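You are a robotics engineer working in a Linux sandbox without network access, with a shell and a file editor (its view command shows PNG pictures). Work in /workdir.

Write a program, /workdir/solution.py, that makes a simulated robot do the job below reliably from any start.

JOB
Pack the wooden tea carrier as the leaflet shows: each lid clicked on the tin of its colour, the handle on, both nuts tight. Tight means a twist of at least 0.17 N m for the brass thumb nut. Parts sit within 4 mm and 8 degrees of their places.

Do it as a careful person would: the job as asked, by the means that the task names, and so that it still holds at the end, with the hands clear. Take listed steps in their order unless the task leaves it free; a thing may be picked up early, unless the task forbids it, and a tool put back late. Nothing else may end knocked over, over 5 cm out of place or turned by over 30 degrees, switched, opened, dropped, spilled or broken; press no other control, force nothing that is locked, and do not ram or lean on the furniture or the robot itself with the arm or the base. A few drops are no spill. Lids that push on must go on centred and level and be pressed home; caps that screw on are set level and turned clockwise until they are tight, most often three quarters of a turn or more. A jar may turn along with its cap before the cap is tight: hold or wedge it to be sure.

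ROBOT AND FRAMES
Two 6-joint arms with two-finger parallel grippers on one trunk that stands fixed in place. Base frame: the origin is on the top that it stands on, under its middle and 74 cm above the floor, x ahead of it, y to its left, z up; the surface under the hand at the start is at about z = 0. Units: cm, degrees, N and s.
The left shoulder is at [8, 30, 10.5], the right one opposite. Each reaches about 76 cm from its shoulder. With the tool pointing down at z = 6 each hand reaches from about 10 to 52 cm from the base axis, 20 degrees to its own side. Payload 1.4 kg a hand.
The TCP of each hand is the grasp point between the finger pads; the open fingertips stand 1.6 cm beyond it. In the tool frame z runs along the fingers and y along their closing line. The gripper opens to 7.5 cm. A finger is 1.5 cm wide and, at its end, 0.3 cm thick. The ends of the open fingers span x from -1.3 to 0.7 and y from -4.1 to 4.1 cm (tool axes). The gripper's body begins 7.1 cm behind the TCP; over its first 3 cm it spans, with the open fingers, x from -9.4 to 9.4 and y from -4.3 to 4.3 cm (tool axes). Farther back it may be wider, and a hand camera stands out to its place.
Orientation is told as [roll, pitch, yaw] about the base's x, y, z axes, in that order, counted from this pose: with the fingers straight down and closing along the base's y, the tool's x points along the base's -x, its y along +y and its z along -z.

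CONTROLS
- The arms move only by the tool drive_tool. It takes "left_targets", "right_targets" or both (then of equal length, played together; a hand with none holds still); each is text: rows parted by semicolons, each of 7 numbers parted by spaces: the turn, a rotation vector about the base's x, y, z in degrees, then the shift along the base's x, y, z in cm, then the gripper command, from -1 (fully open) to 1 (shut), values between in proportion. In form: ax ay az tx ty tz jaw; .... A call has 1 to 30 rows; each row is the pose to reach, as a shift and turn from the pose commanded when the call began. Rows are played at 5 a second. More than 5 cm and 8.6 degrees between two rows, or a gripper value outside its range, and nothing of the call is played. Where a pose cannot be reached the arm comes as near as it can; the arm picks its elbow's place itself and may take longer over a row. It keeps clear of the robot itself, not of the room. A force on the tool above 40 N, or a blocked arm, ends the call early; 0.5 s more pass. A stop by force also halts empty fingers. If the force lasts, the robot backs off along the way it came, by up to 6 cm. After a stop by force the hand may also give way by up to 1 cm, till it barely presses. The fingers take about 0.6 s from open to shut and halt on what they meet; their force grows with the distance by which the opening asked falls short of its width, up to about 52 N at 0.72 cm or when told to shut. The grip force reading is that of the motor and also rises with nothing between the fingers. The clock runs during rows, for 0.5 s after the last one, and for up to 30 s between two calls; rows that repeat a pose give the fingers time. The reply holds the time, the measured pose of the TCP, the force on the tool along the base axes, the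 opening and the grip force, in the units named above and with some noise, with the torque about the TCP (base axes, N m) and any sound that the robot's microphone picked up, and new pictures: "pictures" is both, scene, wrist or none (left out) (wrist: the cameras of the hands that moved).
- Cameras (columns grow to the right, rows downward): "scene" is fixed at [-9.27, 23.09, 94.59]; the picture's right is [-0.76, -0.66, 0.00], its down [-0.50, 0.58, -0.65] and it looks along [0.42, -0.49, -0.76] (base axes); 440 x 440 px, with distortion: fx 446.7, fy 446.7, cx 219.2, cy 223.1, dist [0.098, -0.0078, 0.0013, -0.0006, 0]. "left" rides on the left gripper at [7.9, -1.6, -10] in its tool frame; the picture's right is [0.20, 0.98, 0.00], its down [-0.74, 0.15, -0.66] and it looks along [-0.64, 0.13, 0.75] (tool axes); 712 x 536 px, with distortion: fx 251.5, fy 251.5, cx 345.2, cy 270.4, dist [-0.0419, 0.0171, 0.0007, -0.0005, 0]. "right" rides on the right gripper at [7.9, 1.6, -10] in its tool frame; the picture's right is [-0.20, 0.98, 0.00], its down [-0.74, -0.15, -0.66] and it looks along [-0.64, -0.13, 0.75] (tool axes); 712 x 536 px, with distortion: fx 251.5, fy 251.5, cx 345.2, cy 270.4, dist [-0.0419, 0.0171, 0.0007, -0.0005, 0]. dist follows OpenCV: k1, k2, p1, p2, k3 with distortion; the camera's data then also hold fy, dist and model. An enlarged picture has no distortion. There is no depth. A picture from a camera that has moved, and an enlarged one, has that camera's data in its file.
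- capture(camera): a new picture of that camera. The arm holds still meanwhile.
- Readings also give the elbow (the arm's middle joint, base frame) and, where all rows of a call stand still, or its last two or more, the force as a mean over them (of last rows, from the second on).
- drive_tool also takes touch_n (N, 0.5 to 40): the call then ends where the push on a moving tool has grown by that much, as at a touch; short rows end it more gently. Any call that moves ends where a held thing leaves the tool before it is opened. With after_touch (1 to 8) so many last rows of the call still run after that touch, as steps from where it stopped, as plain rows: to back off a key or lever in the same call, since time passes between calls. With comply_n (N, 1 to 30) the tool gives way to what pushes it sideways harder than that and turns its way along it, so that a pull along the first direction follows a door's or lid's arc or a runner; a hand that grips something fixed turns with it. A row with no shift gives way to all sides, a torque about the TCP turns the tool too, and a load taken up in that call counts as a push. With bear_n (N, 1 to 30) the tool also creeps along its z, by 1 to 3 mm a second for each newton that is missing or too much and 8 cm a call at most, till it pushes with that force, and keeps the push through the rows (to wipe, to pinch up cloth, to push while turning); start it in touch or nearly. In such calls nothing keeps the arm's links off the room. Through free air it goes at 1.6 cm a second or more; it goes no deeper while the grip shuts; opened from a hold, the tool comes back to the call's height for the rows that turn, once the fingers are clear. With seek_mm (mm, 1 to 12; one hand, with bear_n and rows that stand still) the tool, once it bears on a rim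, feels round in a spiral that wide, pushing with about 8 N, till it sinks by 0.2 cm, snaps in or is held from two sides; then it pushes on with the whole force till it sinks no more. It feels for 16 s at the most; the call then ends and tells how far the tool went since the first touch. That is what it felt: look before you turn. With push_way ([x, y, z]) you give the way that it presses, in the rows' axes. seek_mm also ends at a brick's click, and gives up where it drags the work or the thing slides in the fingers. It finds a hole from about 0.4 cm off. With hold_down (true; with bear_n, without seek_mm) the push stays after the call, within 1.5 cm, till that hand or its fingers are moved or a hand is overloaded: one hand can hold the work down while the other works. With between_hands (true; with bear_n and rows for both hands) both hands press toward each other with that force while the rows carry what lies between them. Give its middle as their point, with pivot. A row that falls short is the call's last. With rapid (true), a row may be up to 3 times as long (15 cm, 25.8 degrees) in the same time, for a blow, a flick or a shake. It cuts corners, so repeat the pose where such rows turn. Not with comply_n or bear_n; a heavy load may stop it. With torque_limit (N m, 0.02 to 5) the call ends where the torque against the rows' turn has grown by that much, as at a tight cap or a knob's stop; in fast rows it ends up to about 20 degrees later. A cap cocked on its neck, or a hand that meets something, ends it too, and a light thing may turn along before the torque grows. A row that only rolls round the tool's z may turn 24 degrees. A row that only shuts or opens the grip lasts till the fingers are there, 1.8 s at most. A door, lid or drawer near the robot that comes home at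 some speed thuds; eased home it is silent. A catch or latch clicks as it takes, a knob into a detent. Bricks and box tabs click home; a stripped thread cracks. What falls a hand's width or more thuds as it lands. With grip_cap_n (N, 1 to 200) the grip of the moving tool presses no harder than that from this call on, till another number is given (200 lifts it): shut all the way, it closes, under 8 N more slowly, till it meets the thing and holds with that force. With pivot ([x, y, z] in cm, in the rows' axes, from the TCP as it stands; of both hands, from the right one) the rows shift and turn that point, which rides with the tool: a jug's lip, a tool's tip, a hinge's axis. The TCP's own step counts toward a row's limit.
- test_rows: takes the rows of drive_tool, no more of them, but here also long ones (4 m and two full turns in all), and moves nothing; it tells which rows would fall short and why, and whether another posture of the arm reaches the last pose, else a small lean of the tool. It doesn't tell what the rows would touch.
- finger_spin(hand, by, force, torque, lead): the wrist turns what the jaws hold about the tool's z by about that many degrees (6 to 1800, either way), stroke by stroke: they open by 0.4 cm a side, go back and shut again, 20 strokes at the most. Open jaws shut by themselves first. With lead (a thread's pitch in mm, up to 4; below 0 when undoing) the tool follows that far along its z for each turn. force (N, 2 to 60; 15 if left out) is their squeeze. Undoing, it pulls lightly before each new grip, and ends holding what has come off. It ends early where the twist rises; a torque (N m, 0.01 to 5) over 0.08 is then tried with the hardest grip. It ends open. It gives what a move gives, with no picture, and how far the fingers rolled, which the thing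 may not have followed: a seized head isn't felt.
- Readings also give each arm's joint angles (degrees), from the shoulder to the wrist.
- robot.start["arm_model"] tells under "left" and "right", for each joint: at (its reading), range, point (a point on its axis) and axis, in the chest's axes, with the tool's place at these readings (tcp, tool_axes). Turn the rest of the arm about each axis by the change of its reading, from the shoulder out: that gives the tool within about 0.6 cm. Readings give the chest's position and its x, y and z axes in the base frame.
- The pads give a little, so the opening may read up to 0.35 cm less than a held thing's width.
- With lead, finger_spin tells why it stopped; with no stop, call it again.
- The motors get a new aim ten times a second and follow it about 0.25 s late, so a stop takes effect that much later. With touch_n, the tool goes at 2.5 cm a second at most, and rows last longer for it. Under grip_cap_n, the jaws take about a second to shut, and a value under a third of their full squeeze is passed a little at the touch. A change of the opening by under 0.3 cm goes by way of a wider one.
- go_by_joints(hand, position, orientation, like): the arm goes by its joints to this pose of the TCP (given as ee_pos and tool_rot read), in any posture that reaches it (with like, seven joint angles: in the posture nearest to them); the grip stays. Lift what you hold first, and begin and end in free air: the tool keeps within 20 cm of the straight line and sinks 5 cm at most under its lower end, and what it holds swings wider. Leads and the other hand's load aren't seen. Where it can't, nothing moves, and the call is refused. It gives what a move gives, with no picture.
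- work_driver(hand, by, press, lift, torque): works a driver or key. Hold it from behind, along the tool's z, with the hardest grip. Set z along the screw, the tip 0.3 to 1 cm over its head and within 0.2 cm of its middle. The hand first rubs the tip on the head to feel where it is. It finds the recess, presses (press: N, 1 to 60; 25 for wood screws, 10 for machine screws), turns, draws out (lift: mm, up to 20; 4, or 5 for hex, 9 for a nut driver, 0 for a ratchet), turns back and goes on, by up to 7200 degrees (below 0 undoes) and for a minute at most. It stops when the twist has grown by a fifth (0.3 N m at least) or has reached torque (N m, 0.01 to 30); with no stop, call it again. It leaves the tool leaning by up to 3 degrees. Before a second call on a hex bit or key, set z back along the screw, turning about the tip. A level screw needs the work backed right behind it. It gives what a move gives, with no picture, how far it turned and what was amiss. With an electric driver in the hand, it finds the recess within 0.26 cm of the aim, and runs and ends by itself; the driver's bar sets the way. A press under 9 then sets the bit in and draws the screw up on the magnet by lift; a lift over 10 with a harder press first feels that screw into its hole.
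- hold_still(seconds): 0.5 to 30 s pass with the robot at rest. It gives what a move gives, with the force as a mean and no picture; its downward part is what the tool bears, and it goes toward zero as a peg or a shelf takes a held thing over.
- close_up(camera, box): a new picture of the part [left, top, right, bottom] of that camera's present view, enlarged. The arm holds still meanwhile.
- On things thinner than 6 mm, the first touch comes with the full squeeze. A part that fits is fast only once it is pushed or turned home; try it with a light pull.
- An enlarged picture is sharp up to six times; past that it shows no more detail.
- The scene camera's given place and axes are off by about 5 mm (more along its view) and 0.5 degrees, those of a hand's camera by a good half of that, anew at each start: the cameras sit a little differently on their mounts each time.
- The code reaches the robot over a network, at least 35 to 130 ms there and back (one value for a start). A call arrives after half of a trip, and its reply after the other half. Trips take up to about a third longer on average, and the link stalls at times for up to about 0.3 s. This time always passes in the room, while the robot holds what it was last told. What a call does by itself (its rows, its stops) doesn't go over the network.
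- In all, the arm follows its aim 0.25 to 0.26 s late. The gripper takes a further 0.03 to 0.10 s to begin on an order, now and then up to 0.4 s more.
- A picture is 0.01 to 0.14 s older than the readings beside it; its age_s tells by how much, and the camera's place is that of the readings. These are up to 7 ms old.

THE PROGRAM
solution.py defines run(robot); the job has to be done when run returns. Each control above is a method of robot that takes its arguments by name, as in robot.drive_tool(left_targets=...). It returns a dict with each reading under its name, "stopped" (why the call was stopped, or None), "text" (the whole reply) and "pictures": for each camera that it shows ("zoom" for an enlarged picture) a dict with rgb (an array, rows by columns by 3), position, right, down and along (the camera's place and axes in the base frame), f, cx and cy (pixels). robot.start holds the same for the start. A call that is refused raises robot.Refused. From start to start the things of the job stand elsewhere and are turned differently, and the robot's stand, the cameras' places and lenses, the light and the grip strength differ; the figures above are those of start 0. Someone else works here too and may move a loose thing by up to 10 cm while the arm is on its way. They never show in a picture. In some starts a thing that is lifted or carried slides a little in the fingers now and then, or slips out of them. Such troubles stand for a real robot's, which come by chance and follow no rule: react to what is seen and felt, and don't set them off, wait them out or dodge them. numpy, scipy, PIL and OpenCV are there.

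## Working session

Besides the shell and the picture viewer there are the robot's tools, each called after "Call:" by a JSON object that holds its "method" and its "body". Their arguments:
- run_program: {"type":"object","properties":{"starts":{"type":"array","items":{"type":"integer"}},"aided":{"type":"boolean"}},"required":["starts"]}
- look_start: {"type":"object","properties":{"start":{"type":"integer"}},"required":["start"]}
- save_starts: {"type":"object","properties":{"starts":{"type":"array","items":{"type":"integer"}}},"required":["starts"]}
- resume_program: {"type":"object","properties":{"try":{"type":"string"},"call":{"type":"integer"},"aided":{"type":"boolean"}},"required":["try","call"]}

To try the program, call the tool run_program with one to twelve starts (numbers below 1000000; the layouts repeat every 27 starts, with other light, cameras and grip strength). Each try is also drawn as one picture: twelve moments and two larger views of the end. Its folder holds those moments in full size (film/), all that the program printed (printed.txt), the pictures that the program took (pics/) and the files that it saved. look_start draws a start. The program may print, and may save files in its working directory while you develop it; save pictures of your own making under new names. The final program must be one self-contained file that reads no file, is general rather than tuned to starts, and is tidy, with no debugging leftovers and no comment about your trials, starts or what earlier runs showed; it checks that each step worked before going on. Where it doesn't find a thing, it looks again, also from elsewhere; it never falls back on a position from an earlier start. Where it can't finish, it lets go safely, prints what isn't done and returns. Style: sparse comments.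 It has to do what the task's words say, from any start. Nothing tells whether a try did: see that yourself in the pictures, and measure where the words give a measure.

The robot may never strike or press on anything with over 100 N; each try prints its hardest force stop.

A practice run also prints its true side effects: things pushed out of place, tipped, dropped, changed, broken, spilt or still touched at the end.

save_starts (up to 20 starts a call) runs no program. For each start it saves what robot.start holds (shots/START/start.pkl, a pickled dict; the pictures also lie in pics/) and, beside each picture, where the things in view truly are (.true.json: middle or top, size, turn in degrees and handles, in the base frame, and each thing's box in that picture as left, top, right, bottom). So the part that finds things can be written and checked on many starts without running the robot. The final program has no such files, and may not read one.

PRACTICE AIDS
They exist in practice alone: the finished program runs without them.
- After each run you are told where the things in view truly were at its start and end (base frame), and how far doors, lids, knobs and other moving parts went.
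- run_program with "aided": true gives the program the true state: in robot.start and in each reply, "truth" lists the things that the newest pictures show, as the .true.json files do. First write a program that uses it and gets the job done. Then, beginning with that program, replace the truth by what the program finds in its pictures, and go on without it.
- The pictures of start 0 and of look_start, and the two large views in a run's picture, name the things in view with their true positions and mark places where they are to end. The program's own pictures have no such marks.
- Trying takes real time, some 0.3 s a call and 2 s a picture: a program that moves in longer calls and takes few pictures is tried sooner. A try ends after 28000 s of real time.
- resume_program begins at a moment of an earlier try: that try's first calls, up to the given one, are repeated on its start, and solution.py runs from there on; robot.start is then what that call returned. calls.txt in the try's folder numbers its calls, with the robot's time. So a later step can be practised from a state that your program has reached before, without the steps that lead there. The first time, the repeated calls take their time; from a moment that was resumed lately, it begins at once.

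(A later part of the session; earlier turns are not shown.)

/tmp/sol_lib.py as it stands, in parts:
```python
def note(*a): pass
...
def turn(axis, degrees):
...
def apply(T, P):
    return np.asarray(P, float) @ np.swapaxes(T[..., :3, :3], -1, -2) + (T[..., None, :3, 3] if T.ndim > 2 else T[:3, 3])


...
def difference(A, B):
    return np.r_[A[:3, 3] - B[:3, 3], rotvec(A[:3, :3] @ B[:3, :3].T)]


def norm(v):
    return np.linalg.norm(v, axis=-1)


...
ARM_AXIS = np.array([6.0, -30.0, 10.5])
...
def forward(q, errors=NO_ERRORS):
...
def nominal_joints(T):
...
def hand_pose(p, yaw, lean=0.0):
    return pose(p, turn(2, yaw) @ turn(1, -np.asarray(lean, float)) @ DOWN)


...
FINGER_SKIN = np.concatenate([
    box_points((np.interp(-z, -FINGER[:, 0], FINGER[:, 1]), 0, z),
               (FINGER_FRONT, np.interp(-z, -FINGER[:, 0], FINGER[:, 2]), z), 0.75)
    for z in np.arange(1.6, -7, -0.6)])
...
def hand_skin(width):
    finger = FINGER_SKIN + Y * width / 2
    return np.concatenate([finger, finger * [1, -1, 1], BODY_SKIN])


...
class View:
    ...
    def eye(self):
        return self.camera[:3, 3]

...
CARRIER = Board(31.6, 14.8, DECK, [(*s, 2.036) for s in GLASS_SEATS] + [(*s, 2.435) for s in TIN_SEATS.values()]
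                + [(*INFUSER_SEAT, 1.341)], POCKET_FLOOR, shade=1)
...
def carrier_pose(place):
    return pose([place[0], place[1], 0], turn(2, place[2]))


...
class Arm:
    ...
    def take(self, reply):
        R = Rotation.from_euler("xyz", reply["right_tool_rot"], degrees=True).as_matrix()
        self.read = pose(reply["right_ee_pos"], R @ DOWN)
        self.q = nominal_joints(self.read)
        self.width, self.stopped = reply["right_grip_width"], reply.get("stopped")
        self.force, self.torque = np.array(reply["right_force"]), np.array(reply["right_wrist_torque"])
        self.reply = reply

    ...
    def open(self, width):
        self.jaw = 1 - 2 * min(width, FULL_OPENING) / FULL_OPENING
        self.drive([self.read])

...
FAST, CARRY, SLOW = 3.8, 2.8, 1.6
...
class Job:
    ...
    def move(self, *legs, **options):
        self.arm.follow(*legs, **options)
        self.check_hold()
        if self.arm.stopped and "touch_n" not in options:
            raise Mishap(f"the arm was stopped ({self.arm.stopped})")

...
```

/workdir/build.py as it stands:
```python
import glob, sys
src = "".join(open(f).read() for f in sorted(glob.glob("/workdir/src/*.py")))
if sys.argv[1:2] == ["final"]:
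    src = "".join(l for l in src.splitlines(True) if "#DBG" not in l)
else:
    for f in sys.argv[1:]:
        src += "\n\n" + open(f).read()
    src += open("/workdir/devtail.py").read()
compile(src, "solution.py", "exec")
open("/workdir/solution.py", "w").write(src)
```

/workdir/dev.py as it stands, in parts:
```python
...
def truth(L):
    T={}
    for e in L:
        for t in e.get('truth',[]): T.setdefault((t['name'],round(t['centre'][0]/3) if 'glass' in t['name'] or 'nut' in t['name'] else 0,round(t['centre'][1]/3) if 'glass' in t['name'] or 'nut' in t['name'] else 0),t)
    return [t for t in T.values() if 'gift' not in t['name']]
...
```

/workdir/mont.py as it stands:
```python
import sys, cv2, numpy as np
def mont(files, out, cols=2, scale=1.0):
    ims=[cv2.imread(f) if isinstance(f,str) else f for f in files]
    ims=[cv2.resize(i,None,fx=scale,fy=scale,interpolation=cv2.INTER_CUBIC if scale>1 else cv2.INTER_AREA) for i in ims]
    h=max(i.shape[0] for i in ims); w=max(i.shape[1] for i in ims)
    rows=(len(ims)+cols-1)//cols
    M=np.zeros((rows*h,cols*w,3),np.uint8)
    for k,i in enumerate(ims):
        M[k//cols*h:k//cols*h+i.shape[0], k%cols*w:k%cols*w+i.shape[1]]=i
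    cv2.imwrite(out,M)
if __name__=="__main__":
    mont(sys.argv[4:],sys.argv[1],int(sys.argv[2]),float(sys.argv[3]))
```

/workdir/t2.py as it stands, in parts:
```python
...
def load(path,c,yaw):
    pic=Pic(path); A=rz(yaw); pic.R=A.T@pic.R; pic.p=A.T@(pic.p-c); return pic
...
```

```bash
cd /workdir && cat lay.py | head -40; ls shots/12 shots/12/pics; cat shots/12/pics/000_scene.true.json | head -c 1500; ls runs; cat t14.py
```

```text
import json, pickle, numpy as np
allp={}
for s in range(27):
    T={}
    for c in ['scene','right','left']:
        for t in json.load(open(f'shots/{s}/pics/000_{c}.true.json'))['things']:
            T[(t['name'],tuple(t['centre']))]=t
    st=pickle.load(open(f'shots/{s}/start.pkl','rb'))
    sc=st['pictures']['scene']
    car=[t for t in T.values() if 'carrier' in t['name']][0]
    bar=[t for t in T.values() if 'bar' in t['name']]
    print(s,len(T),car['centre'],car['yaw'],[(b['centre'],b['yaw']) for b in bar],np.round(sc['position']),sc['f'],st['right_ee_pos'], st['pictures']['right']['f'], st['pictures']['right']['rgb'].shape)
    for t in T.values(): allp.setdefault(t['name'],[]).append(t['centre']+t['size'])
for k,v in allp.items():
    v=np.array(v); r=np.hypot(v[:,0]-6,v[:,1]+30); a=np.degrees(np.arctan2(v[:,1]+30,v[:,0]-6))
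    print(k,len(v),v.min(0),v.max(0),r.min().round(1),r.max().round(1),a.min().round(),a.max().round())
shots/12:
pics
start.pkl

shots/12/pics:
000_left.json
000_left.png
000_left.true.json
000_right.json
000_right.png
000_right.true.json
000_scene.json
000_scene.png
000_scene.true.json
{"time_s": 0.0, "things": [{"name": "wooden tea carrier", "centre": [19.3, -20.7, 6.5], "size": [31.6, 14.8, 12.9], "yaw": -90.0, "tilt": 0, "foot_top_z": [0.0, 12.9], "box": [183, 197, 265, 287]}, {"name": "tea glass", "centre": [39.7, -4.8, 3.8], "size": [4.7, 4.7, 7.7], "yaw": 37.0, "tilt": 0, "foot_top_z": [0.0, 7.7], "box": [136, 233, 154, 260]}, {"name": "tea glass", "centre": [32.7, -30.1, 3.8], "size": [4.7, 4.7, 7.7], "yaw": -169.0, "tilt": 0, "foot_top_z": [0.0, 7.7], "box": [198, 196, 211, 218]}, {"name": "tea glass", "centre": [35.3, -42.4, 3.8], "size": [4.7, 4.7, 7.7], "yaw": -139.0, "tilt": 0, "foot_top_z": [0.0, 7.7], "box": [208, 177, 221, 198]}, {"name": "tea glass", "centre": [31.2, -22.2, 3.8], "size": [4.7, 4.7, 7.7], "yaw": -78.0, "tilt": 0, "foot_top_z": [0.0, 7.7], "box": [190, 210, 204, 234]}, {"name": "tea glass", "centre": [48.9, -14.2, 3.8], "size": [4.7, 4.7, 7.7], "yaw": 39.0, "tilt": 0, "foot_top_z": [0.0, 7.7], "box": [131, 208, 148, 233]}, {"name": "tea glass", "centre": [45.4, -25.6, 3.8], "size": [4.7, 4.7, 7.7], "yaw": -150.0, "tilt": 0, "foot_top_z": [0.0, 7.7], "box": [159, 193, 174, 216]}, {"name": "red tin", "centre": [20.4, -42.1, 2.9], "size": [4.7, 4.7, 5.8], "yaw": 23.0, "tilt": 0, "foot_top_z": [0.0, 5.8], "box": [243, 191, 257, 211]}, {"name": "blue tin", "centre": [5.5, -45.7, 2.9], "size": [4.7, 4.7, 5.8], "yaw": 61.0, "tilt": 0, "foot_top_z": [0.0, 5.8], "box": [291, 197, 300, 217]}, {"name": "green tin", "centre": [33.5, -61.4001_start0
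004_start2
005_start0
006_start1
006_start12
006_start14
006_start15
006_start22
006_start23
006_start4
006_start5
007_start0
008_start1
009_start1
010_start1
011_start1
from dev import *
import sol_lib
ims=[]
for run in sorted(glob.glob('runs/006*'))+['runs/004_start2']:
    L,V=load_run(run); tr=truth(L); car=tr[0]
    V=V[1:]; t=time.time()
    sc=Scene(); sc.cal=cal=calibrate(V[:5]+V[10:13]+V[8:10]); 
    G=cal.carrier@inverse(carrier_pose([*car['centre'][:2],cal.state[-1]]))
    V=[v.place(cal.errors) for v in V]; t1=time.time()
    w=find_leaflet(V[2:5]+V[10:13]); sc.walls=[(w,pose())]; t2=time.time()
    sc.search(V,sc.missing()); t3=time.time(); sc.bound(V)
    err=[]
    for x in tr[1:]:
        c=[t for t in sc.things if t.place is not None and (t.name in x['name'] or t.name=='handle' and 'bar' in x['name'])]
        err.append(min([norm(apply(G,x['centre'])[:2]-t.place[:2,3]) for t in c]+[99]))
    print(run,np.round([t1-t,t2-t1,t3-t2,time.time()-t3],1),w.point,w.normal,'missing',[t.name for t in sc.missing()],'err',np.round(max(err),2))
    pickle.dump(sc,open(run+'/scene.pkl','wb'))
    im=cv2.cvtColor(np.uint8(np.clip(sc.clutter[0][0].gap*40,0,255)),cv2.COLOR_GRAY2BGR)
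    for s,T in sc.solids(): cv2.circle(im,tuple(int(x) for x in (T[:2,3]-TABLE[0])/.4),int(min(s.radius,3)/.4),(0,0,255))
    ims.append(im[::-1])
mont(ims,'v/a.png',5,1.5)
```

```bash
cd /workdir && cat > t17.py <<'EOF'
from dev import *
for run in sorted(glob.glob('runs/006*'))+['runs/004_start2']:
    L=pickle.load(open(run+'/log.pkl','rb')); car=truth(L)[0]; sc=pickle.load(open(run+'/scene.pkl','rb'))
    print(run,car['centre'],car['yaw'],sc.cal.state[-3:],sc.walls[0][0].point,sc.walls[0][0].normal)
for s in range(27):
    T={}
    for c in ['scene','right','left']:
        for t in json.load(open(f'shots/{s}/pics/000_{c}.true.json'))['things']: T[(t['name'],tuple(t['centre']))]=t
    car=[t for t in T.values() if 'carrier' in t['name']][0]
    C=carrier_pose([*car['centre'][:2],car['yaw']])
    seats=apply(C,[(x,y,0) for x,y,_ in CARRIER.pockets])
    print(s,len([t for t in T.values() if 'gift' not in t['name']]),car['centre'][:2],car['yaw'],norm(seats[:,:2]-ARM_AXIS[:2]).round(1), norm(apply(C,[(-9.3,0,0),(9.3,0,0)])[:,:2]-ARM_AXIS[:2]).round(1))
EOF
python3 t17.py
```

```text
runs/006_start1 [23.9, -30.5, 6.5] -96.0 [ 23.685 -30.465 264.011] [ 66.866 -43.146  10.007] [-0.949  0.015  0.314]
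runs/006_start12 [19.3, -20.7, 6.5] -90.0 [ 19.164 -20.416 269.94 ] [ 57.518 -23.697  10.112] [-0.945  0.016  0.328]
runs/006_start14 [20.9, -15.4, 6.5] 86.0 [ 19.802 -15.741  86.22 ] [ 66.22  -27.496   9.355] [-0.946  0.016  0.324]
runs/006_start15 [24.5, -35.0, 6.5] -92.0 [ 22.987 -35.35  268.86 ] [ 60.765 -40.619   9.821] [-0.947 -0.006  0.322]
runs/006_start22 [22.9, -25.6, 6.5] -81.0 [ 23.454 -25.6   279.193] [ 63.199 -29.938  10.163] [-0.936 -0.024  0.352]
runs/006_start23 [26.8, -28.9, 6.5] -91.0 [ 25.791 -28.708 268.586] [ 65.679 -41.537   8.958] [-0.949  0.012  0.315]
runs/006_start4 [22.5, -35.9, 6.5] -93.0 [ 21.511 -35.815 266.907] [ 61.11  -36.331   8.983] [-0.95  -0.008  0.312]
runs/006_start5 [22.1, -31.4, 6.5] 92.0 [ 21.811 -31.528  91.687] [ 66.814 -42.007   9.478] [-0.946  0.033  0.321]
runs/004_start2 [29.0, -30.5, 6.5] -90.0 [ 30.06  -30.483 269.777] [ 70.056 -18.656  12.375] [-0.942  0.001  0.336]
0 16 [24.1, -17.6] -80.0 [26.7 32.3 22.  28.5 18.3 25.7 16.1 16.2 24.2 24.3 23.4] [27.1 20. ]
1 16 [23.9, -30.5] -96.0 [19.5 25.9 15.7 23.2 13.8 22.  14.6 17.6 22.5 24.6 18.4] [20.8 19.5]
2 16 [29.0, -30.5] -90.0 [22.3 29.6 19.7 27.7 18.9 27.1 20.1 22.9 27.9 30.  23.1] [24.6 25. ]
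3 16 [27.1, -30.5] -90.0 [20.8 27.9 17.9 25.8 17.  25.2 18.3 21.3 26.1 28.3 21.3] [22.9 23.3]
4 16 [22.5, -35.9] -93.0 [14.7 22.1 12.7 20.9 13.6 21.5 16.9 21.6 23.7 27.2 16.9] [17.3 22.1]
5 16 [22.1, -31.4] 92.0 [24.7 18.7 21.7 14.5 20.2 12.1 20.6 22.7 12.7 15.9 16.8] [19.6 17.6]
6 16 [24.9, -28.9] -74.0 [16.6 24.  14.5 22.7 15.  22.9 17.7 21.9 24.8 28.  18.5] [19.2 22.9]
7 16 [26.9, -28.8] -88.0 [21.2 28.1 18.1 25.9 16.8 25.  17.8 20.6 25.7 27.7 21.2] [23.1 22.7]
8 16 [22.0, -22.3] -90.0 [23.4 28.4 18.3 24.4 14.2 21.5 12.  12.8 20.2 20.6 19.3] [23.3 16.1]
9 16 [29.0, -30.5] -90.0 [22.3 29.6 19.7 27.7 18.9 27.1 20.1 22.9 27.9 30.  23.1] [24.6 25. ]
10 16 [24.2, -20.4] -97.0 [27.3 32.  22.  27.6 17.4 24.1 13.9 12.8 21.7 21.  22.5] [27.  17.1]
11 16 [25.0, -31.0] -85.0 [17.7 24.9 15.2 23.2 15.  23.1 17.2 21.1 24.6 27.4 18.8] [20.  22.3]
12 16 [19.3, -20.7] -90.0 [23.6 27.8 18.  23.3 13.1 19.7  9.7  9.7 17.7 17.7 18.2] [22.9 13.3]
13 16 [25.1, -30.5] -77.0 [16.3 23.8 14.5 22.6 15.2 23.1 18.1 22.4 25.1 28.4 18.6] [19.  23.2]
14 16 [20.9, -15.4] 86.0 [18.2 10.3 20.3 13.5 23.8 18.4 28.2 33.3 23.9 29.7 18.7] [15.2 28.5]
15 16 [24.5, -35.0] -92.0 [16.6 24.1 14.7 22.8 15.2 23.2 18.  22.2 25.1 28.3 18.7] [19.3 23.1]
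16 16 [24.1, -29.9] -79.0 [16.4 23.7 14.  22.1 14.1 22.1 16.7 20.9 23.9 27.  17.8] [18.8 21.8]
17 16 [29.0, -30.5] -90.0 [22.3 29.6 19.7 27.7 18.9 27.1 20.1 22.9 27.9 30.  23.1] [24.6 25. ]
18 16 [29.0, -30.5] -90.0 [22.3 29.6 19.7 27.7 18.9 27.1 20.1 22.9 27.9 30.  23.1] [24.6 25. ]
19 16 [28.2, -30.3] -88.0 [21.3 28.6 18.8 26.8 18.1 26.3 19.5 22.5 27.3 29.5 22.3] [23.7 24.5]
20 16 [22.6, -24.0] -89.0 [22.1 27.6 17.3 24.  13.8 21.6 12.6 14.3 20.8 21.9 18.9] [22.5 17.1]
21 16 [22.1, -25.0] -89.0 [21.  26.5 16.3 23.  13.  20.8 12.2 14.3 20.3 21.7 18. ] [21.4 16.8]
22 16 [22.9, -25.6] -81.0 [19.4 25.7 15.5 22.9 13.4 21.5 14.  17.1 21.9 24.  18. ] [20.6 19. ]
23 16 [26.8, -28.9] -91.0 [21.7 28.5 18.4 26.  16.7 24.9 17.3 19.9 25.3 27.2 21.3] [23.4 22.2]
24 16 [22.8, -35.0] -90.0 [14.7 22.2 12.8 20.9 13.6 21.5 16.9 21.5 23.7 27.2 16.9] [17.3 22.1]
25 16 [22.7, -34.0] -93.0 [15.8 22.9 13.2 21.2 13.2 21.2 15.8 20.1 23.  26.1 16.9] [18. 21.]
26 16 [24.0, -35.5] -90.0 [15.5 23.2 13.9 22.1 14.9 22.8 18.2 22.7 25.  28.4 18.2] [18.4 23.3]
```

```bash
cd /workdir && cat > t16.py <<'EOF'
from dev import *
from scipy.optimize import minimize, differential_evolution
D=[(q,t) for q,t in pickle.load(open('runs/011_start1/self.pkl','rb')) if 'joint' not in t]
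Q=np.array([q for q,t in D]); y=np.array(['every' not in t for q,t in D])
T=forward(Q); keep=norm(apply(T,hand_skin(4.9))[...,:2]-ARM_AXIS[:2]).min(1)<11.5
Q,y,T=Q[keep],y[keep],T[keep]; D=[d for d,k in zip(D,keep) if k]; print(len(Q))
w=7.5*(1+0.3)/2
nf=2*len(FINGER_SKIN)
skin=hand_skin(w); idx=np.arange(len(skin))
g=np.where(idx<nf,np.where(skin[:,2]>-3.3,0,1),np.where(skin[:,0]<0.95,2,3))
sel=(idx%2==0)|(idx>=nf); skin,g=skin[sel],g[sel]
P=np.float32(apply(T,skin)-ARM_AXIS*[1,1,0])
Pl=np.float32(np.einsum('nij,nki->nkj',turn(2,Q[:,0]),P))
S=Pl-np.float32([2,0,10.5]); u=np.float32(np.c_[np.sin(np.radians(Q[:,1])),0*Q[:,1],np.cos(np.radians(Q[:,1]))])
al=np.clip(np.einsum('nkj,nj->nk',S,u),0,26); dU=norm(S-al[...,None]*u[:,None])
def G(d): return np.array([d[:,g==i].min(1) for i in range(4)]).T
dU=G(dU)
def parts(p):
    h,rs,ru,bx,by,bz,rb,px,py,pz=p[:10]
    dS=G(np.sqrt(S[...,0]**2+S[...,2]**2+np.maximum(abs(S[...,1])-h,0)**2))-rs
    dB=G(np.sqrt(np.maximum(abs(P[...,0])-bx,0)**2+np.maximum(abs(P[...,1])-by,0)**2+np.maximum(P[...,2]-bz,0)**2))-rb
    dP=G(np.sqrt(np.maximum(abs(P[...,0])-px,0)**2+np.maximum(abs(P[...,1])-py,0)**2+np.maximum(P[...,2]-pz,0)**2))-2
    return np.array([dS,dU-ru,dB,dP])-np.r_[0,p[10:13]]
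def model(p): return parts(p).min((0,2))
def loss(p):
    m=model(p); return np.logaddexp(0,np.where(y,m,-m)/0.25).clip(0,6).sum()
r=minimize(loss,[1.5,5.3,4,2,2,6,4,3.6,10,2,0,0,0],method='Powell',options=dict(maxfev=2500)); print(r.x,r.fun); m=model(r.x)
print('err',((m<0)!=y).sum())
F=parts(r.x)
for k in np.argsort(-np.where(y,m,-m))[:25]:
    print(y[k],Q[k].round(),T[k,:3,3].round(1),F[:,k].min(1).round(1),F[:,k].min(0).round(1),D[k][1][80:100])
EOF
time python3 t16.py; python3 - <<'EOF'
import json
print([t['name'] for t in json.load(open('/workdir/shots/12/pics/000_scene.true.json'))['things']])
EOF
```

```text
459
[-1.468  5.349  2.579  2.993  0.487  9.132  4.077  3.159  9.198  4.054  0.454  0.617 -0.221] 40.823403063844154
err 18
True [-32. -27. 140.  66.  90. -31.] [ 14.3 -37.8   5.7] [1.  2.  1.  2.5] [1.9 1.  1.1 1. ] short by 1.6 cm and 
True [-18. -24. 139.  65.  90. -28.] [ 16.8 -35.7   5.6] [0.9 1.7 2.  4.6] [2.6 2.  2.1 0.9] short by 1.6 cm and 
True [ 59. -24. 136.  68.  90. -24.] [ 13.8 -20.4   6.9] [1.3 1.3 2.6 0.5] [0.5 2.8 3.1 1.3] short by 0.3 cm and 
False [-10. -45. 155.  50. 102.  30.] [ 18.8 -33.8   2.6] [ 0.5  2.4 -0.4  1. ] [ 3.5  1.6  0.5 -0.4] 
True [-87. -24. 145.  56. 107.  81.] [  5.9 -45.9   2.3] [3.4 5.9 5.5 0.2] [0.9 0.2 2.4 6.9] short by 2.6 cm and 
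False [  9. -35. 139.  76.  90.   8.] [ 13.5 -28.2   8. ] [ 0.3 -0.2 -0.2  2.3] [-0.2  0.2  0.7 -0.2] 
False [-35. -34. 140.  52.  93.   8.] [ 20.1 -40.3   7.6] [-0.2  1.9  0.2  6.5] [ 7.5  7.1  6.4 -0.2] 
False [-75. -20. 146.  31.  80. -22.] [ 12.7 -50.9   1.8] [ 2.3  4.6  4.2 -0.1] [ 7.4  6.2  5.8 -0.1] 
True [-48. -31. 148.  58.  82. -58.] [ 13.3 -40.4   2.9] [0.1 2.6 1.2 0.7] [0.7 0.1 0.4 3.6] short by 1.0 cm and 
False [ 56. -30. 136.  74.  90.   5.] [ 11.1 -21.7   8.5] [ 1.9 -0.1  2.6  0.8] [ 0.8  2.2  2.5 -0.1] 
False [-12. -40. 142.  69.  97.  39.] [ 16.5 -31.6   7.1] [-0.1  1.9  0.   3.4] [ 0.5 -0.1 -0.1  3.2] 
False [ 35. -33. 143.  71.  90. -83.] [ 18.4 -26.7   6.1] [-0.1  2.4  0.2  3.7] [ 1.8 -0.1  1.1  7. ] 
True [ 76. -30. 137.  74. 108.  94.] [ 10.3 -17.1   7.3] [1.  3.6 3.4 0.1] [0.1 1.  2.5 9. ] short by 0.3 cm and 
False [ 53. -24. 140.  54.  92.  10.] [ 15.2 -17.3   4.8] [-0.   1.8  1.8  4.2] [ 4.2  4.7  5.7 -0. ] 
False [ 26. -30. 146.  62.  92.  35.] [ 15.1 -23.4   4. ] [-0.   2.3 -0.   2.8] [ 1.2 -0.  -0.   3.3] 
True [-37. -35. 136.  79.  90. -74.] [ 12.  -39.9   9.2] [0.  2.4 1.5 1.6] [0.9 0.  2.  7.5] short by 0.3 cm and 
True [  16.  -31.  145.   69.   68. -100.] [ 17.3 -24.6   4. ] [0.4 2.7 0.  2.7] [1.8 0.  0.6 5.5] short by 1.0 cm and 
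True [-69. -30. 133.  78.  90.  -3.] [  9.2 -39.    9.9] [2.3 0.  3.1 2.2] [2.2 2.7 3.3 0. ] short by 1.5 cm and 
False [-52. -26. 138.  69.  90. -63.] [ 11.  -42.9   6.9] [1.7 4.  3.3 0. ] [0.  1.7 2.9 7.1] 
True [-73. -36. 144.  52.  77. -33.] [ 12.3 -45.1   5.9] [-0.1  1.5  1.   3.6] [ 3.6  4.   3.7 -0.1] short by 3.0 cm and 
False [ 44. -44. 145.  66.  95.  19.] [ 13.4 -22.9   6.3] [0.1 1.2 0.1 1. ] [1.  0.5 0.2 0.1] 
False [ 17. -29. 139.  70.  90. -51.] [ 18.  -29.8   6.8] [0.1 2.5 0.5 4.4] [1.3 0.1 1.1 4.5] 
False [-53. -27. 146.  62.  90. -95.] [ 11.4 -44.4   3.5] [2.  4.6 2.2 0.1] [0.1 0.9 2.2 8.7] 
True [ 47. -21. 136.  65.  90. -17.] [ 15.9 -21.1   6.1] [-0.1  0.5  1.8  2.3] [ 2.3  4.   4.2 -0.1] short by 0.9 cm and 
False [-39. -34. 137.  77.  90.  15.] [ 13.  -34.2   8.6] [0.1 1.5 0.8 1.3] [0.1 0.1 1.2 1.5] 
['wooden tea carrier', 'tea glass', 'tea glass', 'tea glass', 'tea glass', 'tea glass', 'tea glass', 'red tin', 'blue tin', 'green tin', 'yellow tin', 'tea infuser', 'wooden handle bar', 'red lid', 'blue lid', 'green lid']
real	0m48.916s
user	0m47.981s
sys	0m0.202s
```

```bash
cd /workdir && grep -v cand runs/010_start1/notes.txt | cut -c1-220 | tail -70; python3 - <<'EOF'
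import pickle,numpy as np
np.set_printoptions(precision=2,suppress=True,linewidth=200)
L=pickle.load(open('/workdir/runs/010_start1/log.pkl','rb'))
for e in L[36:]:
    if e['name']=='drive_tool':
        r=e['kw']['right_targets'].split(';')
        print(e['call'],len(r),r[-1],e['right_joint angles'],e['right_ee_pos'],e['right_force'],e['time_s'])
EOF
```

```text
   cross gap 3.0
   carrier #10 0.99 499 [ 0.29  0.29  0.23  0.64 -0.55  0.5 ] [0.07 0.1  0.16 0.33 0.35 0.21]
   cross gap 3.0
   carrier #11 1.0 240 [ 0.03 -0.   -0.03  0.04  0.07  0.11] [0.1  0.04 0.19 0.38 0.49 0.2 ]
   cross gap 3.0
   carrier #12 0.99 129 [ 0.02 -0.05  0.03  0.1   0.02 -0.04] [0.06 0.08 0.13 0.44 0.44 0.25]
   cross gap 3.0
   carrier #13 1.0 493 [-0.05 -0.28  0.   -0.08  0.09  0.01] [0.05 0.04 0.1  0.27 0.29 0.16]
   cross gap 3.0
   carrier #14 1.0 131 [-0.05 -0.08  0.   -0.09  0.18 -0.17] [0.06 0.05 0.12 0.26 0.37 0.16]
   cross gap 3.0
   carrier #15 0.91 135 [-0.05  0.02 -0.07 -0.08  0.14  0.04] [0.04 0.13 0.12 0.22 0.35 0.22]
survey [ -0.     0.59   0.26   0.38   0.58   0.21  -0.09  -0.08  -0.22  -0.41  -0.24   0.02  -0.01  -1.14  -0.32  -0.02  -0.03  -0.07   0.05   0.01   0.    -0.27  23.7  -30.54 263.81] [ 67.59 -26.13  11.33] [-0.95 -0.01 
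pick infuser [ 52.11 -55.24] cost 2.48 q [-29.  55.  41.  64.  90.   1.] [-28.  47.  29.  80.  90.   1.]
   cross gap 3.0
   locate #16 infuser 0.75 black [0.18 0.01 0.   0.   0.   0.  ]
   locate #17 infuser 0.7 black [ 0.01 -0.23  0.    0.    0.   -0.  ]
      settle [-0.    0.22  0.56  0.02 -0.09 -0.09]
      settle [ 0.01 -0.03 -0.05  0.07 -0.   -0.09]
   shut 2.39 15.9 grip [1.65 0.02 4.74]
put infuser cost 0.4 q [  9. -29. 140.  48.  92.   7.] [  8. -27. 115.  72.  92.   7.]
   cross gap 3.0
   grip #18 0.69 57 [-0.16 -0.   -0.1   0.24 -1.77  0.  ] [0.04 0.02 0.05 0.23 0.65 0.08]
   carrier #18 0.99 599 [ 0.02  0.04  0.03  0.02  0.07 -0.09] [0.02 0.01 0.02 0.12 0.17 0.09]
   carrier #19 0.99 506 [-0.    0.01  0.05  0.02  0.02 -0.03] [0.01 0.01 0.01 0.07 0.12 0.08]
   grip #19 0.62 51 [-0.01 -0.05 -0.04  0.39 -0.32 -0.  ] [0.05 0.02 0.06 0.24 0.69 0.08]
   aligned [ 0.09 -0.06  3.1 ] 0.8020475410616597
      settle [ 0.04 -0.02  0.97 -0.47 -0.64 -0.  ]
      settle [ 0.05 -0.1  -0.01 -0.14 -0.29 -0.08]
      settle [0.14 0.06 0.04 0.19 0.06 0.15]
      settle [ 0.06  0.04  0.08  0.12 -0.05  0.32]
      settle [-0.05  0.09 -0.07  0.2   0.06 -0.05]
   carrier #20 0.98 581 [-0.01 -0.05  0.01  0.01  0.04 -0.17] [0.01 0.01 0.01 0.07 0.12 0.07]
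   grip #20 0.64 53 [ 0.01  0.01 -0.02  0.03 -0.05 -0.  ] [0.05 0.02 0.06 0.24 0.68 0.08]
   aligned [-0.06 -0.02  2.15] 0.08751171875863907
      settle [-0.06 -0.03  0.02  0.08 -0.03  0.  ]
      settle [ 0.01 -0.06  0.01 -0.07  0.36 -0.03]
      settle [-0.04  0.04 -0.03 -0.2  -0.07  0.31]
      settle [-0.02 -0.03 -0.01 -0.2  -0.07  0.11]
   carrier #21 0.98 572 [-0.01 -0.01  0.01 -0.01  0.02 -0.07] [0.01 0.01 0.01 0.07 0.12 0.07]
   grip #21 0.62 51 [ 0.    0.   -0.01 -0.   -0.05 -0.  ] [0.05 0.02 0.06 0.24 0.67 0.07]
   aligned [-0.02 -0.06  2.13] 0.22914878562034693
      settle [-0.03 -0.04  0.   -0.19 -0.13 -0.  ]
      settle [ 0.05  0.02  0.06 -0.   -0.1  -0.44]
      settle [-0.09 -0.01 -0.07 -0.02 -0.    0.06]
      settle [ 0.03 -0.12  0.01  0.17  0.03 -0.08]
      settle [-0.    0.02 -0.01 -0.11 -0.02  0.33]
   >> call 59 drive_tool t 104.0 [24.53, -27.12, 7.13] [-2.5, -1.2, -2.2] | right hand out of reach, approached as far as the arm can: row 6 (row 6: the arm would meet the robot's body; short by 0.3 cm and 0.0 degrees) /
   >> call 60 drive_tool t 105.2 [24.57, -27.08, 7.07] [0.4, 0.2, -0.6] | stopped in row 3 (right hand): TOUCH
   >> call 61 drive_tool t 106.4 [24.63, -27.1, 7.03] [-2.1, 1.0, -1.1] | stopped in row 3 (right hand): TOUCH
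   >> call 62 drive_tool t 107.8 [25.33, -27.04, 6.64] [1.7, 0.9, 5.1] | right hand out of reach, approached as far as the arm can: row 4 (row 4: the arm would meet the robot's body; short by 0.3 cm and 0.0 degrees)
   inserted [ 1.    0.22  0.7   0.58 -2.14  0.06] None [1.7 0.9 5.1]
Traceback (most recent call last):
  File "solution.py", line 1398, in run
    _run(rec)
    ~~~~^^^^^
  File "solution.py", line 1354, in run
    Job(robot).work()
    ~~~~~~~~~~~~~~~^^
  File "solution.py", line 1345, in work
    self.pack(scene.of("infuser")[0], pose((*INFUSER_SEAT, POCKET_FLOOR)))
    ~~~~~~~~~^^^^^^^^^^^^^^^^^^^^^^^^^^^^^^^^^^^^^^^^^^^^^^^^^^^^^^^^^^^^^
  File "solution.py", line 1340, in pack
    self.insert(seat)
    ~~~~~~~~~~~^^^^^^
  File "solution.py", line 1323, in insert
    raise Mishap("it didn't go in")
<run_path>.Mishap: it didn't go in

37 8 0.203 1.231 -0.057 0.785 -0.686 -4.953 -0.067 [-28.5, 56.0, 0.0, 37.5, 66.2, 90.4, 1.1] [52.5, -55.23, 5.71] [-0.3, 0.8, -1.3] 75.8
38 1 -0.016 0.090 0.086 0.003 -0.219 -0.563 -0.067 [-28.7, 56.2, 0.0, 38.5, 65.1, 90.3, 1.0] [52.51, -55.48, 5.1] [-7.4, 3.6, -1.2] 76.7
39 1 0.000 0.000 0.000 0.000 0.000 0.000 1.000 [-28.6, 56.9, 0.0, 37.5, 65.8, 90.5, 1.0] [52.46, -55.47, 4.92] [-3.1, 1.6, -0.3] 78.5
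40 30 0.824 -0.502 31.278 -28.209 28.189 11.911 1.000 [8.1, -27.2, 0.0, 115.1, 72.0, 91.4, 6.3] [24.13, -27.34, 16.81] [1.1, 0.1, 1.3] 85.8
41 1 0.000 0.000 0.000 0.000 0.000 0.000 1.000 [8.1, -27.1, 0.0, 115.1, 72.0, 91.4, 6.3] [24.15, -27.35, 16.8] [-0.3, -0.7, -1.0] 86.7
43 10 0.039 1.623 7.507 0.138 0.085 -7.736 1.000 [7.7, -27.4, 0.0, 132.7, 56.1, 88.8, -1.0] [24.35, -27.25, 9.07] [0.8, 0.6, 0.5] 89.7
45 2 0.467 0.644 0.004 -0.036 0.022 -0.971 1.000 [7.1, -26.9, 0.0, 134.7, 54.1, 88.3, -1.3] [24.36, -27.33, 8.09] [-0.6, 0.5, -0.5] 91.1
46 1 0.137 0.290 0.078 -0.046 0.102 0.009 1.000 [7.2, -26.4, 0.0, 134.3, 54.1, 88.0, -1.4] [24.45, -27.17, 8.14] [-1.9, -0.4, -0.7] 92.0
47 1 -0.195 -0.063 -0.146 -0.136 -0.058 -0.041 1.000 [7.2, -26.6, 0.0, 134.4, 54.2, 88.0, -1.5] [24.37, -27.19, 8.18] [1.9, 0.3, 0.3] 92.8
48 1 -0.116 0.050 -0.316 -0.056 -0.038 -0.081 1.000 [7.4, -26.9, 0.0, 134.7, 54.2, 88.1, -1.0] [24.26, -27.14, 8.03] [0.9, -0.7, 0.4] 93.6
49 1 -0.195 -0.062 0.054 0.054 -0.088 0.069 1.000 [7.0, -26.9, 0.0, 134.6, 54.3, 88.1, -1.2] [24.27, -27.31, 8.1] [-0.1, 0.9, -1.5] 94.4
51 1 -0.082 0.026 -0.000 0.060 0.025 -0.025 1.000 [7.0, -26.3, 0.0, 134.3, 54.4, 88.2, -1.2] [24.34, -27.34, 8.09] [-1.7, 0.0, -1.0] 95.6
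52 1 0.070 -0.357 0.031 -0.010 0.055 -0.015 1.000 [7.5, -26.8, 0.0, 134.7, 54.1, 88.4, -1.1] [24.29, -27.24, 8.05] [-2.7, -0.9, -1.9] 96.6
53 1 0.200 0.067 -0.308 0.040 -0.045 0.025 1.000 [7.2, -26.8, 0.0, 134.6, 54.2, 88.5, -1.1] [24.31, -27.31, 8.07] [-0.2, -0.2, -1.5] 97.5
55 1 0.190 0.128 0.001 0.030 0.044 -0.004 1.000 [7.2, -26.6, 0.0, 134.4, 54.2, 88.3, -0.7] [24.39, -27.25, 8.13] [-0.9, -0.1, 0.0] 99.3
56 1 0.002 0.100 0.439 -0.050 -0.016 -0.064 1.000 [7.2, -26.7, 0.0, 134.7, 54.1, 88.2, -1.2] [24.25, -27.28, 8.0] [0.3, 0.1, -1.2] 100.1
57 1 0.016 0.001 -0.061 0.090 0.014 0.066 1.000 [6.6, -26.4, 0.0, 134.4, 54.2, 88.0, -1.5] [24.37, -27.39, 8.08] [-2.8, 1.0, -2.5] 101.4
58 1 -0.172 -0.026 0.078 -0.030 0.124 -0.014 1.000 [7.4, -26.6, 0.0, 134.5, 54.2, 88.3, -1.3] [24.34, -27.25, 8.06] [1.1, -1.0, 0.4] 102.2
59 8 0.110 0.016 -0.330 -0.007 -0.010 -2.122 1.000 [7.7, -26.3, 0.0, 136.5, 51.4, 88.5, -0.7] [24.53, -27.12, 7.13] [-2.5, -1.2, -2.2] 104.0
60 6 0.038 0.511 -0.029 -0.197 -0.140 -1.192 1.000 [7.7, -26.5, 0.0, 136.9, 51.0, 88.5, -0.6] [24.57, -27.08, 7.07] [0.4, 0.2, -0.6] 105.2
61 5 -0.006 0.807 -0.029 -0.237 -0.180 -1.132 1.000 [7.6, -25.6, 0.0, 136.4, 51.2, 88.5, -0.7] [24.63, -27.1, 7.03] [-2.1, 1.0, -1.1] 106.4
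62 5 0.096 0.115 0.070 -0.297 -0.160 -1.092 1.000 [7.2, -26.0, 0.0, 137.8, 48.1, 88.0, -1.0] [25.33, -27.04, 6.64] [1.7, 0.9, 5.1] 107.8
```

```bash
cd /workdir && cat > exp2.py <<'EOF'
def run(robot):
    job = Job(robot); arm = job.arm
    job.move(([arm.q + [0, -3, -14, 0, 0, 0] + (86 - arm.q[3]) / 2 * np.eye(6)[3]], SLOW), ([[0, 0, 90, 86, 90, 0]], FAST))
    job.move(([nominal_joints(hand_pose([27, -27, 19], 50))], FAST))
    def step(d, rows=1, rest=0, wait=0, **kw):
        a = arm.read
        s = ";".join("0 0 0 %.3f %.3f %.3f -1" % tuple(np.array(d) * min(1, (i + 1) / rows)) for i in range(rows + rest))
        arm.take(robot.drive_tool(right_targets=s, **kw)); b = arm.read; t = arm.reply["time_s"]
        out = ["cmd", np.array(d), rows, rest, "got", difference(b, a), arm.stopped and "STOP"]
        if wait:
            arm.take(robot.hold_still(seconds=wait)); out += ["then", difference(arm.read, b)]
        note(*out)
    for _ in range(4): step([0, 0, 0], wait=1)
    for ax in (X, Y, Z):
        for s in (1, 1, 1, 1, -1, -1, -1, -1):
            step(0.05 * s * ax, wait=1 if ax is Y else 0)
    note("rest")
    for ax in (X, Y):
        for s in (1, 1, 1, -1, -1, -1):
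            step(0.05 * s * ax, rest=3)
    note("descents")
    for rows in (2, 6, 12):
        for d in (-2, -2, 2, 2):
            step(d * Z, rows=rows, wait=1)
    note("small descents")
    for d in range(8): step(-0.3 * Z, rows=2)
EOF
python3 build.py exp2.py
```

```text
(no output)
```

Call:
{"method": "run_program", "body": {"starts": [1], "aided": true}}

```text
start 1: the program ran to its end; ended at 116 s after 86 calls; force stops 0; side effects: none; picture: runs/012_start1/film.png
truly, at the start (base frame, cm): wooden tea carrier middle [23.9, -30.5, 6.5], turned -96.0 degrees; tea glass middle [38.1, -4.3, 3.8], turned -114.0 degrees; tea glass middle [41.4, -22.3, 3.8], turned -61.0 degrees; tea glass middle [48.9, -18.2, 3.8], turned 0.0 degrees; tea glass middle [52.7, -35.4, 3.8], turned 115.0 degrees; tea glass middle [39.3, -32.4, 3.8], turned -13.0 degrees; tea glass middle [48.7, -26.8, 3.8], turned -87.0 degrees; red tin middle [45.4, -67.8, 2.9], turned -84.0 degrees; blue tin middle [5.3, -46.9, 2.9], turned -114.0 degrees; green tin middle [36.7, -69.9, 2.9], turned 96.0 degrees; yellow tin middle [43.5, -54.1, 2.9], turned -85.0 degrees; tea infuser middle [52.2, -55.1, 3.9], turned -21.0 degrees; wooden handle bar middle [33.5, -10.0, 0.7], turned 0.0 degrees; red lid middle [34.5, -52.1, 0.6], turned -78.0 degrees; blue lid middle [58.1, -62.5, 0.6], turned -49.0 degrees; green lid middle [15.0, -67.3, 0.6], turned 128.0 degrees
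truly, at the end (base frame, cm): wooden tea carrier middle [23.9, -30.5, 6.5], turned -96.0 degrees; tea glass middle [38.1, -4.3, 3.8], turned -114.0 degrees; tea glass middle [41.4, -22.3, 3.8], turned -61.0 degrees; tea glass middle [48.9, -18.2, 3.8], turned 0.0 degrees; tea glass middle [52.7, -35.4, 3.8], turned 115.0 degrees; tea glass middle [39.3, -32.4, 3.8], turned -13.0 degrees; tea glass middle [48.7, -26.8, 3.8], turned -87.0 degrees; red tin middle [45.4, -67.8, 2.9], turned -84.0 degrees; blue tin middle [5.3, -46.9, 2.9], turned -114.0 degrees; green tin middle [36.7, -69.9, 2.9], turned 96.0 degrees; yellow tin middle [43.5, -54.1, 2.9], turned -85.0 degrees; tea infuser middle [52.2, -55.1, 3.9], turned -21.0 degrees; wooden handle bar middle [33.5, -10.0, 0.7], turned 0.0 degrees; red lid middle [34.5, -52.1, 0.6], turned -78.0 degrees; blue lid middle [58.1, -62.5, 0.6], turned -49.0 degrees; yellow lid middle [37.6, -40.6, 0.6], turned 12.0 degrees
calls 87 shots 1 cpu 0
```

```bash
cd /workdir && cut -c1-200 runs/012_start1/notes.txt
```

```text
   >> call 2 drive_tool t 6.1 [28.28, -28.35, 18.68] [1.7, -0.4, 3.1] | right hand out of reach, approached as far as the arm can: row 5 (row 5: joint 4 at its end (1 is at the shoulder); short by 0.4
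cmd [0 0 0] 1 0 got [-0.01 -0.01  0.    0.    0.    0.  ] None then [0. 0. 0. 0. 0. 0.]
cmd [0 0 0] 1 0 got [-0.01  0.    0.    0.    0.    0.  ] None then [ 0.    0.   -0.01  0.    0.    0.  ]
cmd [0 0 0] 1 0 got [0. 0. 0. 0. 0. 0.] None then [0. 0. 0. 0. 0. 0.]
cmd [0 0 0] 1 0 got [0.   0.01 0.   0.   0.   0.  ] None then [0. 0. 0. 0. 0. 0.]
cmd [0.05 0.   0.  ] 1 0 got [0. 0. 0. 0. 0. 0.] None
cmd [0.05 0.   0.  ] 1 0 got [-0.01  0.    0.    0.    0.    0.  ] None
cmd [0.05 0.   0.  ] 1 0 got [ 0.09 -0.05  0.02  0.    0.    0.  ] None
cmd [0.05 0.   0.  ] 1 0 got [0.03 0.03 0.   0.   0.   0.  ] None
cmd [-0.05 -0.   -0.  ] 1 0 got [0.01 0.   0.   0.   0.   0.  ] None
cmd [-0.05 -0.   -0.  ] 1 0 got [0. 0. 0. 0. 0. 0.] None
cmd [-0.05 -0.   -0.  ] 1 0 got [-0.01 -0.01  0.01 -0.09 -0.04 -0.  ] None
cmd [-0.05 -0.   -0.  ] 1 0 got [-0.07 -0.04 -0.01  0.    0.    0.  ] None
cmd [0.   0.05 0.  ] 1 0 got [0. 0. 0. 0. 0. 0.] None then [-0.01  0.    0.    0.    0.    0.  ]
cmd [0.   0.05 0.  ] 1 0 got [0. 0. 0. 0. 0. 0.] None then [0.   0.   0.   0.09 0.04 0.  ]
cmd [0.   0.05 0.  ] 1 0 got [-0.03  0.04  0.    0.   -0.    0.2 ] None then [-0.01  0.    0.    0.    0.    0.  ]
cmd [0.   0.05 0.  ] 1 0 got [ 0.02  0.12 -0.05  0.    0.    0.  ] None then [0.   0.   0.01 0.   0.   0.  ]
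cmd [-0.   -0.05 -0.  ] 1 0 got [0. 0. 0. 0. 0. 0.] None then [0. 0. 0. 0. 0. 0.]
cmd [-0.   -0.05 -0.  ] 1 0 got [ 0.   -0.05  0.    0.    0.   -0.1 ] None then [0. 0. 0. 0. 0. 0.]
cmd [-0.   -0.05 -0.  ] 1 0 got [-0.09 -0.06  0.01  0.    0.    0.  ] None then [-0.01  0.    0.    0.    0.    0.  ]
cmd [-0.   -0.05 -0.  ] 1 0 got [0. 0. 0. 0. 0. 0.] None then [0. 0. 0. 0. 0. 0.]
cmd [0.   0.   0.05] 1 0 got [ 0.03 -0.08  0.   -0.   -0.   -0.1 ] None
cmd [0.   0.   0.05] 1 0 got [ 0.01  0.1   0.01  0.   -0.    0.2 ] None
cmd [0.   0.   0.05] 1 0 got [0.   0.   0.01 0.   0.   0.  ] None
cmd [0.   0.   0.05] 1 0 got [ 0.02 -0.06  0.06 -0.05 -0.13 -0.1 ] None
cmd [-0.   -0.   -0.05] 1 0 got [0.   0.01 0.   0.   0.   0.  ] None
cmd [-0.   -0.   -0.05] 1 0 got [0. 0. 0. 0. 0. 0.] None
cmd [-0.   -0.   -0.05] 1 0 got [0.06 0.01 0.01 0.   0.   0.  ] None
cmd [-0.   -0.   -0.05] 1 0 got [0.01 0.   0.   0.   0.   0.  ] None
rest
cmd [0.05 0.   0.  ] 1 3 got [0.   0.   0.01 0.   0.   0.  ] None
cmd [0.05 0.   0.  ] 1 3 got [ 0.1  -0.03 -0.02  0.    0.    0.  ] None
cmd [0.05 0.   0.  ] 1 3 got [0. 0. 0. 0. 0. 0.] None
cmd [-0.05 -0.   -0.  ] 1 3 got [0. 0. 0. 0. 0. 0.] None
cmd [-0.05 -0.   -0.  ] 1 3 got [-0.15 -0.01  0.   -0.04  0.09 -0.  ] None
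cmd [-0.05 -0.   -0.  ] 1 3 got [-0.05 -0.04  0.   -0.   -0.   -0.1 ] None
cmd [0.   0.05 0.  ] 1 3 got [0.   0.01 0.   0.   0.   0.  ] None
cmd [0.   0.05 0.  ] 1 3 got [ 0.   -0.01  0.    0.    0.    0.  ] None
cmd [0.   0.05 0.  ] 1 3 got [ 0.04  0.18  0.    0.04 -0.09  0.2 ] None
cmd [-0.   -0.05 -0.  ] 1 3 got [ 0.02 -0.11 -0.02  0.    0.   -0.1 ] None
cmd [-0.   -0.05 -0.  ] 1 3 got [0.01 0.   0.   0.   0.   0.  ] None
cmd [-0.   -0.05 -0.  ] 1 3 got [0. 0. 0. 0. 0. 0.] None
descents
cmd [-0. -0. -2.] 2 0 got [-0.06  0.05 -1.86  0.01  0.22  0.  ] None then [0.02 0.   0.01 0.   0.   0.  ]
cmd [-0. -0. -2.] 2 0 got [-0.09  0.1  -2.07 -0.    0.    0.1 ] None then [-0.01  0.   -0.01  0.    0.    0.  ]
cmd [0. 0. 2.] 2 0 got [ 0.03 -0.1   1.82 -0.01 -0.22 -0.1 ] None then [0.01 0.   0.   0.   0.   0.  ]
cmd [0. 0. 2.] 2 0 got [ 0.06 -0.04  2.02 -0.   -0.   -0.1 ] None then [ 0.02  0.01  0.    0.04 -0.09 -0.  ]
cmd [-0. -0. -2.] 6 0 got [-0.02  0.06 -1.86 -0.16  0.59  0.1 ] None then [-0.02 -0.02 -0.04  0.    0.    0.  ]
cmd [-0. -0. -2.] 6 0 got [ 0.   -0.05 -1.94  0.    0.   -0.1 ] None then [-0.01  0.   -0.06  0.    0.    0.  ]
cmd [0. 0. 2.] 6 0 got [ 0.19  0.02  2.02  0.04 -0.31  0.1 ] None then [0.01 0.   0.   0.   0.   0.  ]
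cmd [0. 0. 2.] 6 0 got [-0.07  0.1   1.9   0.   -0.    0.1 ] None then [0. 0. 0. 0. 0. 0.]
cmd [-0. -0. -2.] 12 0 got [-0.15 -0.11 -1.92 -0.04  0.31 -0.2 ] None then [-0.01  0.    0.    0.    0.    0.  ]
cmd [-0. -0. -2.] 12 0 got [ 0.02  0.08 -1.86 -0.   -0.    0.1 ] None then [-0.01  0.    0.    0.    0.    0.  ]
cmd [0. 0. 2.] 12 0 got [ 0.07 -0.08  1.79 -0.01 -0.22 -0.1 ] None then [0.01 0.01 0.   0.   0.   0.  ]
cmd [0. 0. 2.] 12 0 got [ 0.06  0.11  2.05  0.04 -0.09  0.2 ] None then [ 0.   -0.04  0.   -0.    0.   -0.1 ]
small descents
cmd [-0.  -0.  -0.3] 2 0 got [-0.12 -0.07 -0.25 -0.04  0.31 -0.1 ] None
cmd [-0.  -0.  -0.3] 2 0 got [ 0.02  0.02 -0.32  0.    0.    0.  ] None
cmd [-0.  -0.  -0.3] 2 0 got [-0.02 -0.01 -0.24  0.    0.    0.  ] None
cmd [-0.  -0.  -0.3] 2 0 got [-0.02 -0.03 -0.36  0.    0.    0.  ] None
cmd [-0.  -0.  -0.3] 2 0 got [ 0.04  0.03 -0.31 -0.05 -0.13 -0.  ] None
cmd [-0.  -0.  -0.3] 2 0 got [-0.07  0.   -0.33  0.05  0.13  0.1 ] None
cmd [-0.  -0.  -0.3] 2 0 got [ 0.1   0.01 -0.2  -0.05 -0.13 -0.  ] None
cmd [-0.  -0.  -0.3] 2 0 got [-0.05  0.01 -0.33  0.05  0.13  0.  ] None
```

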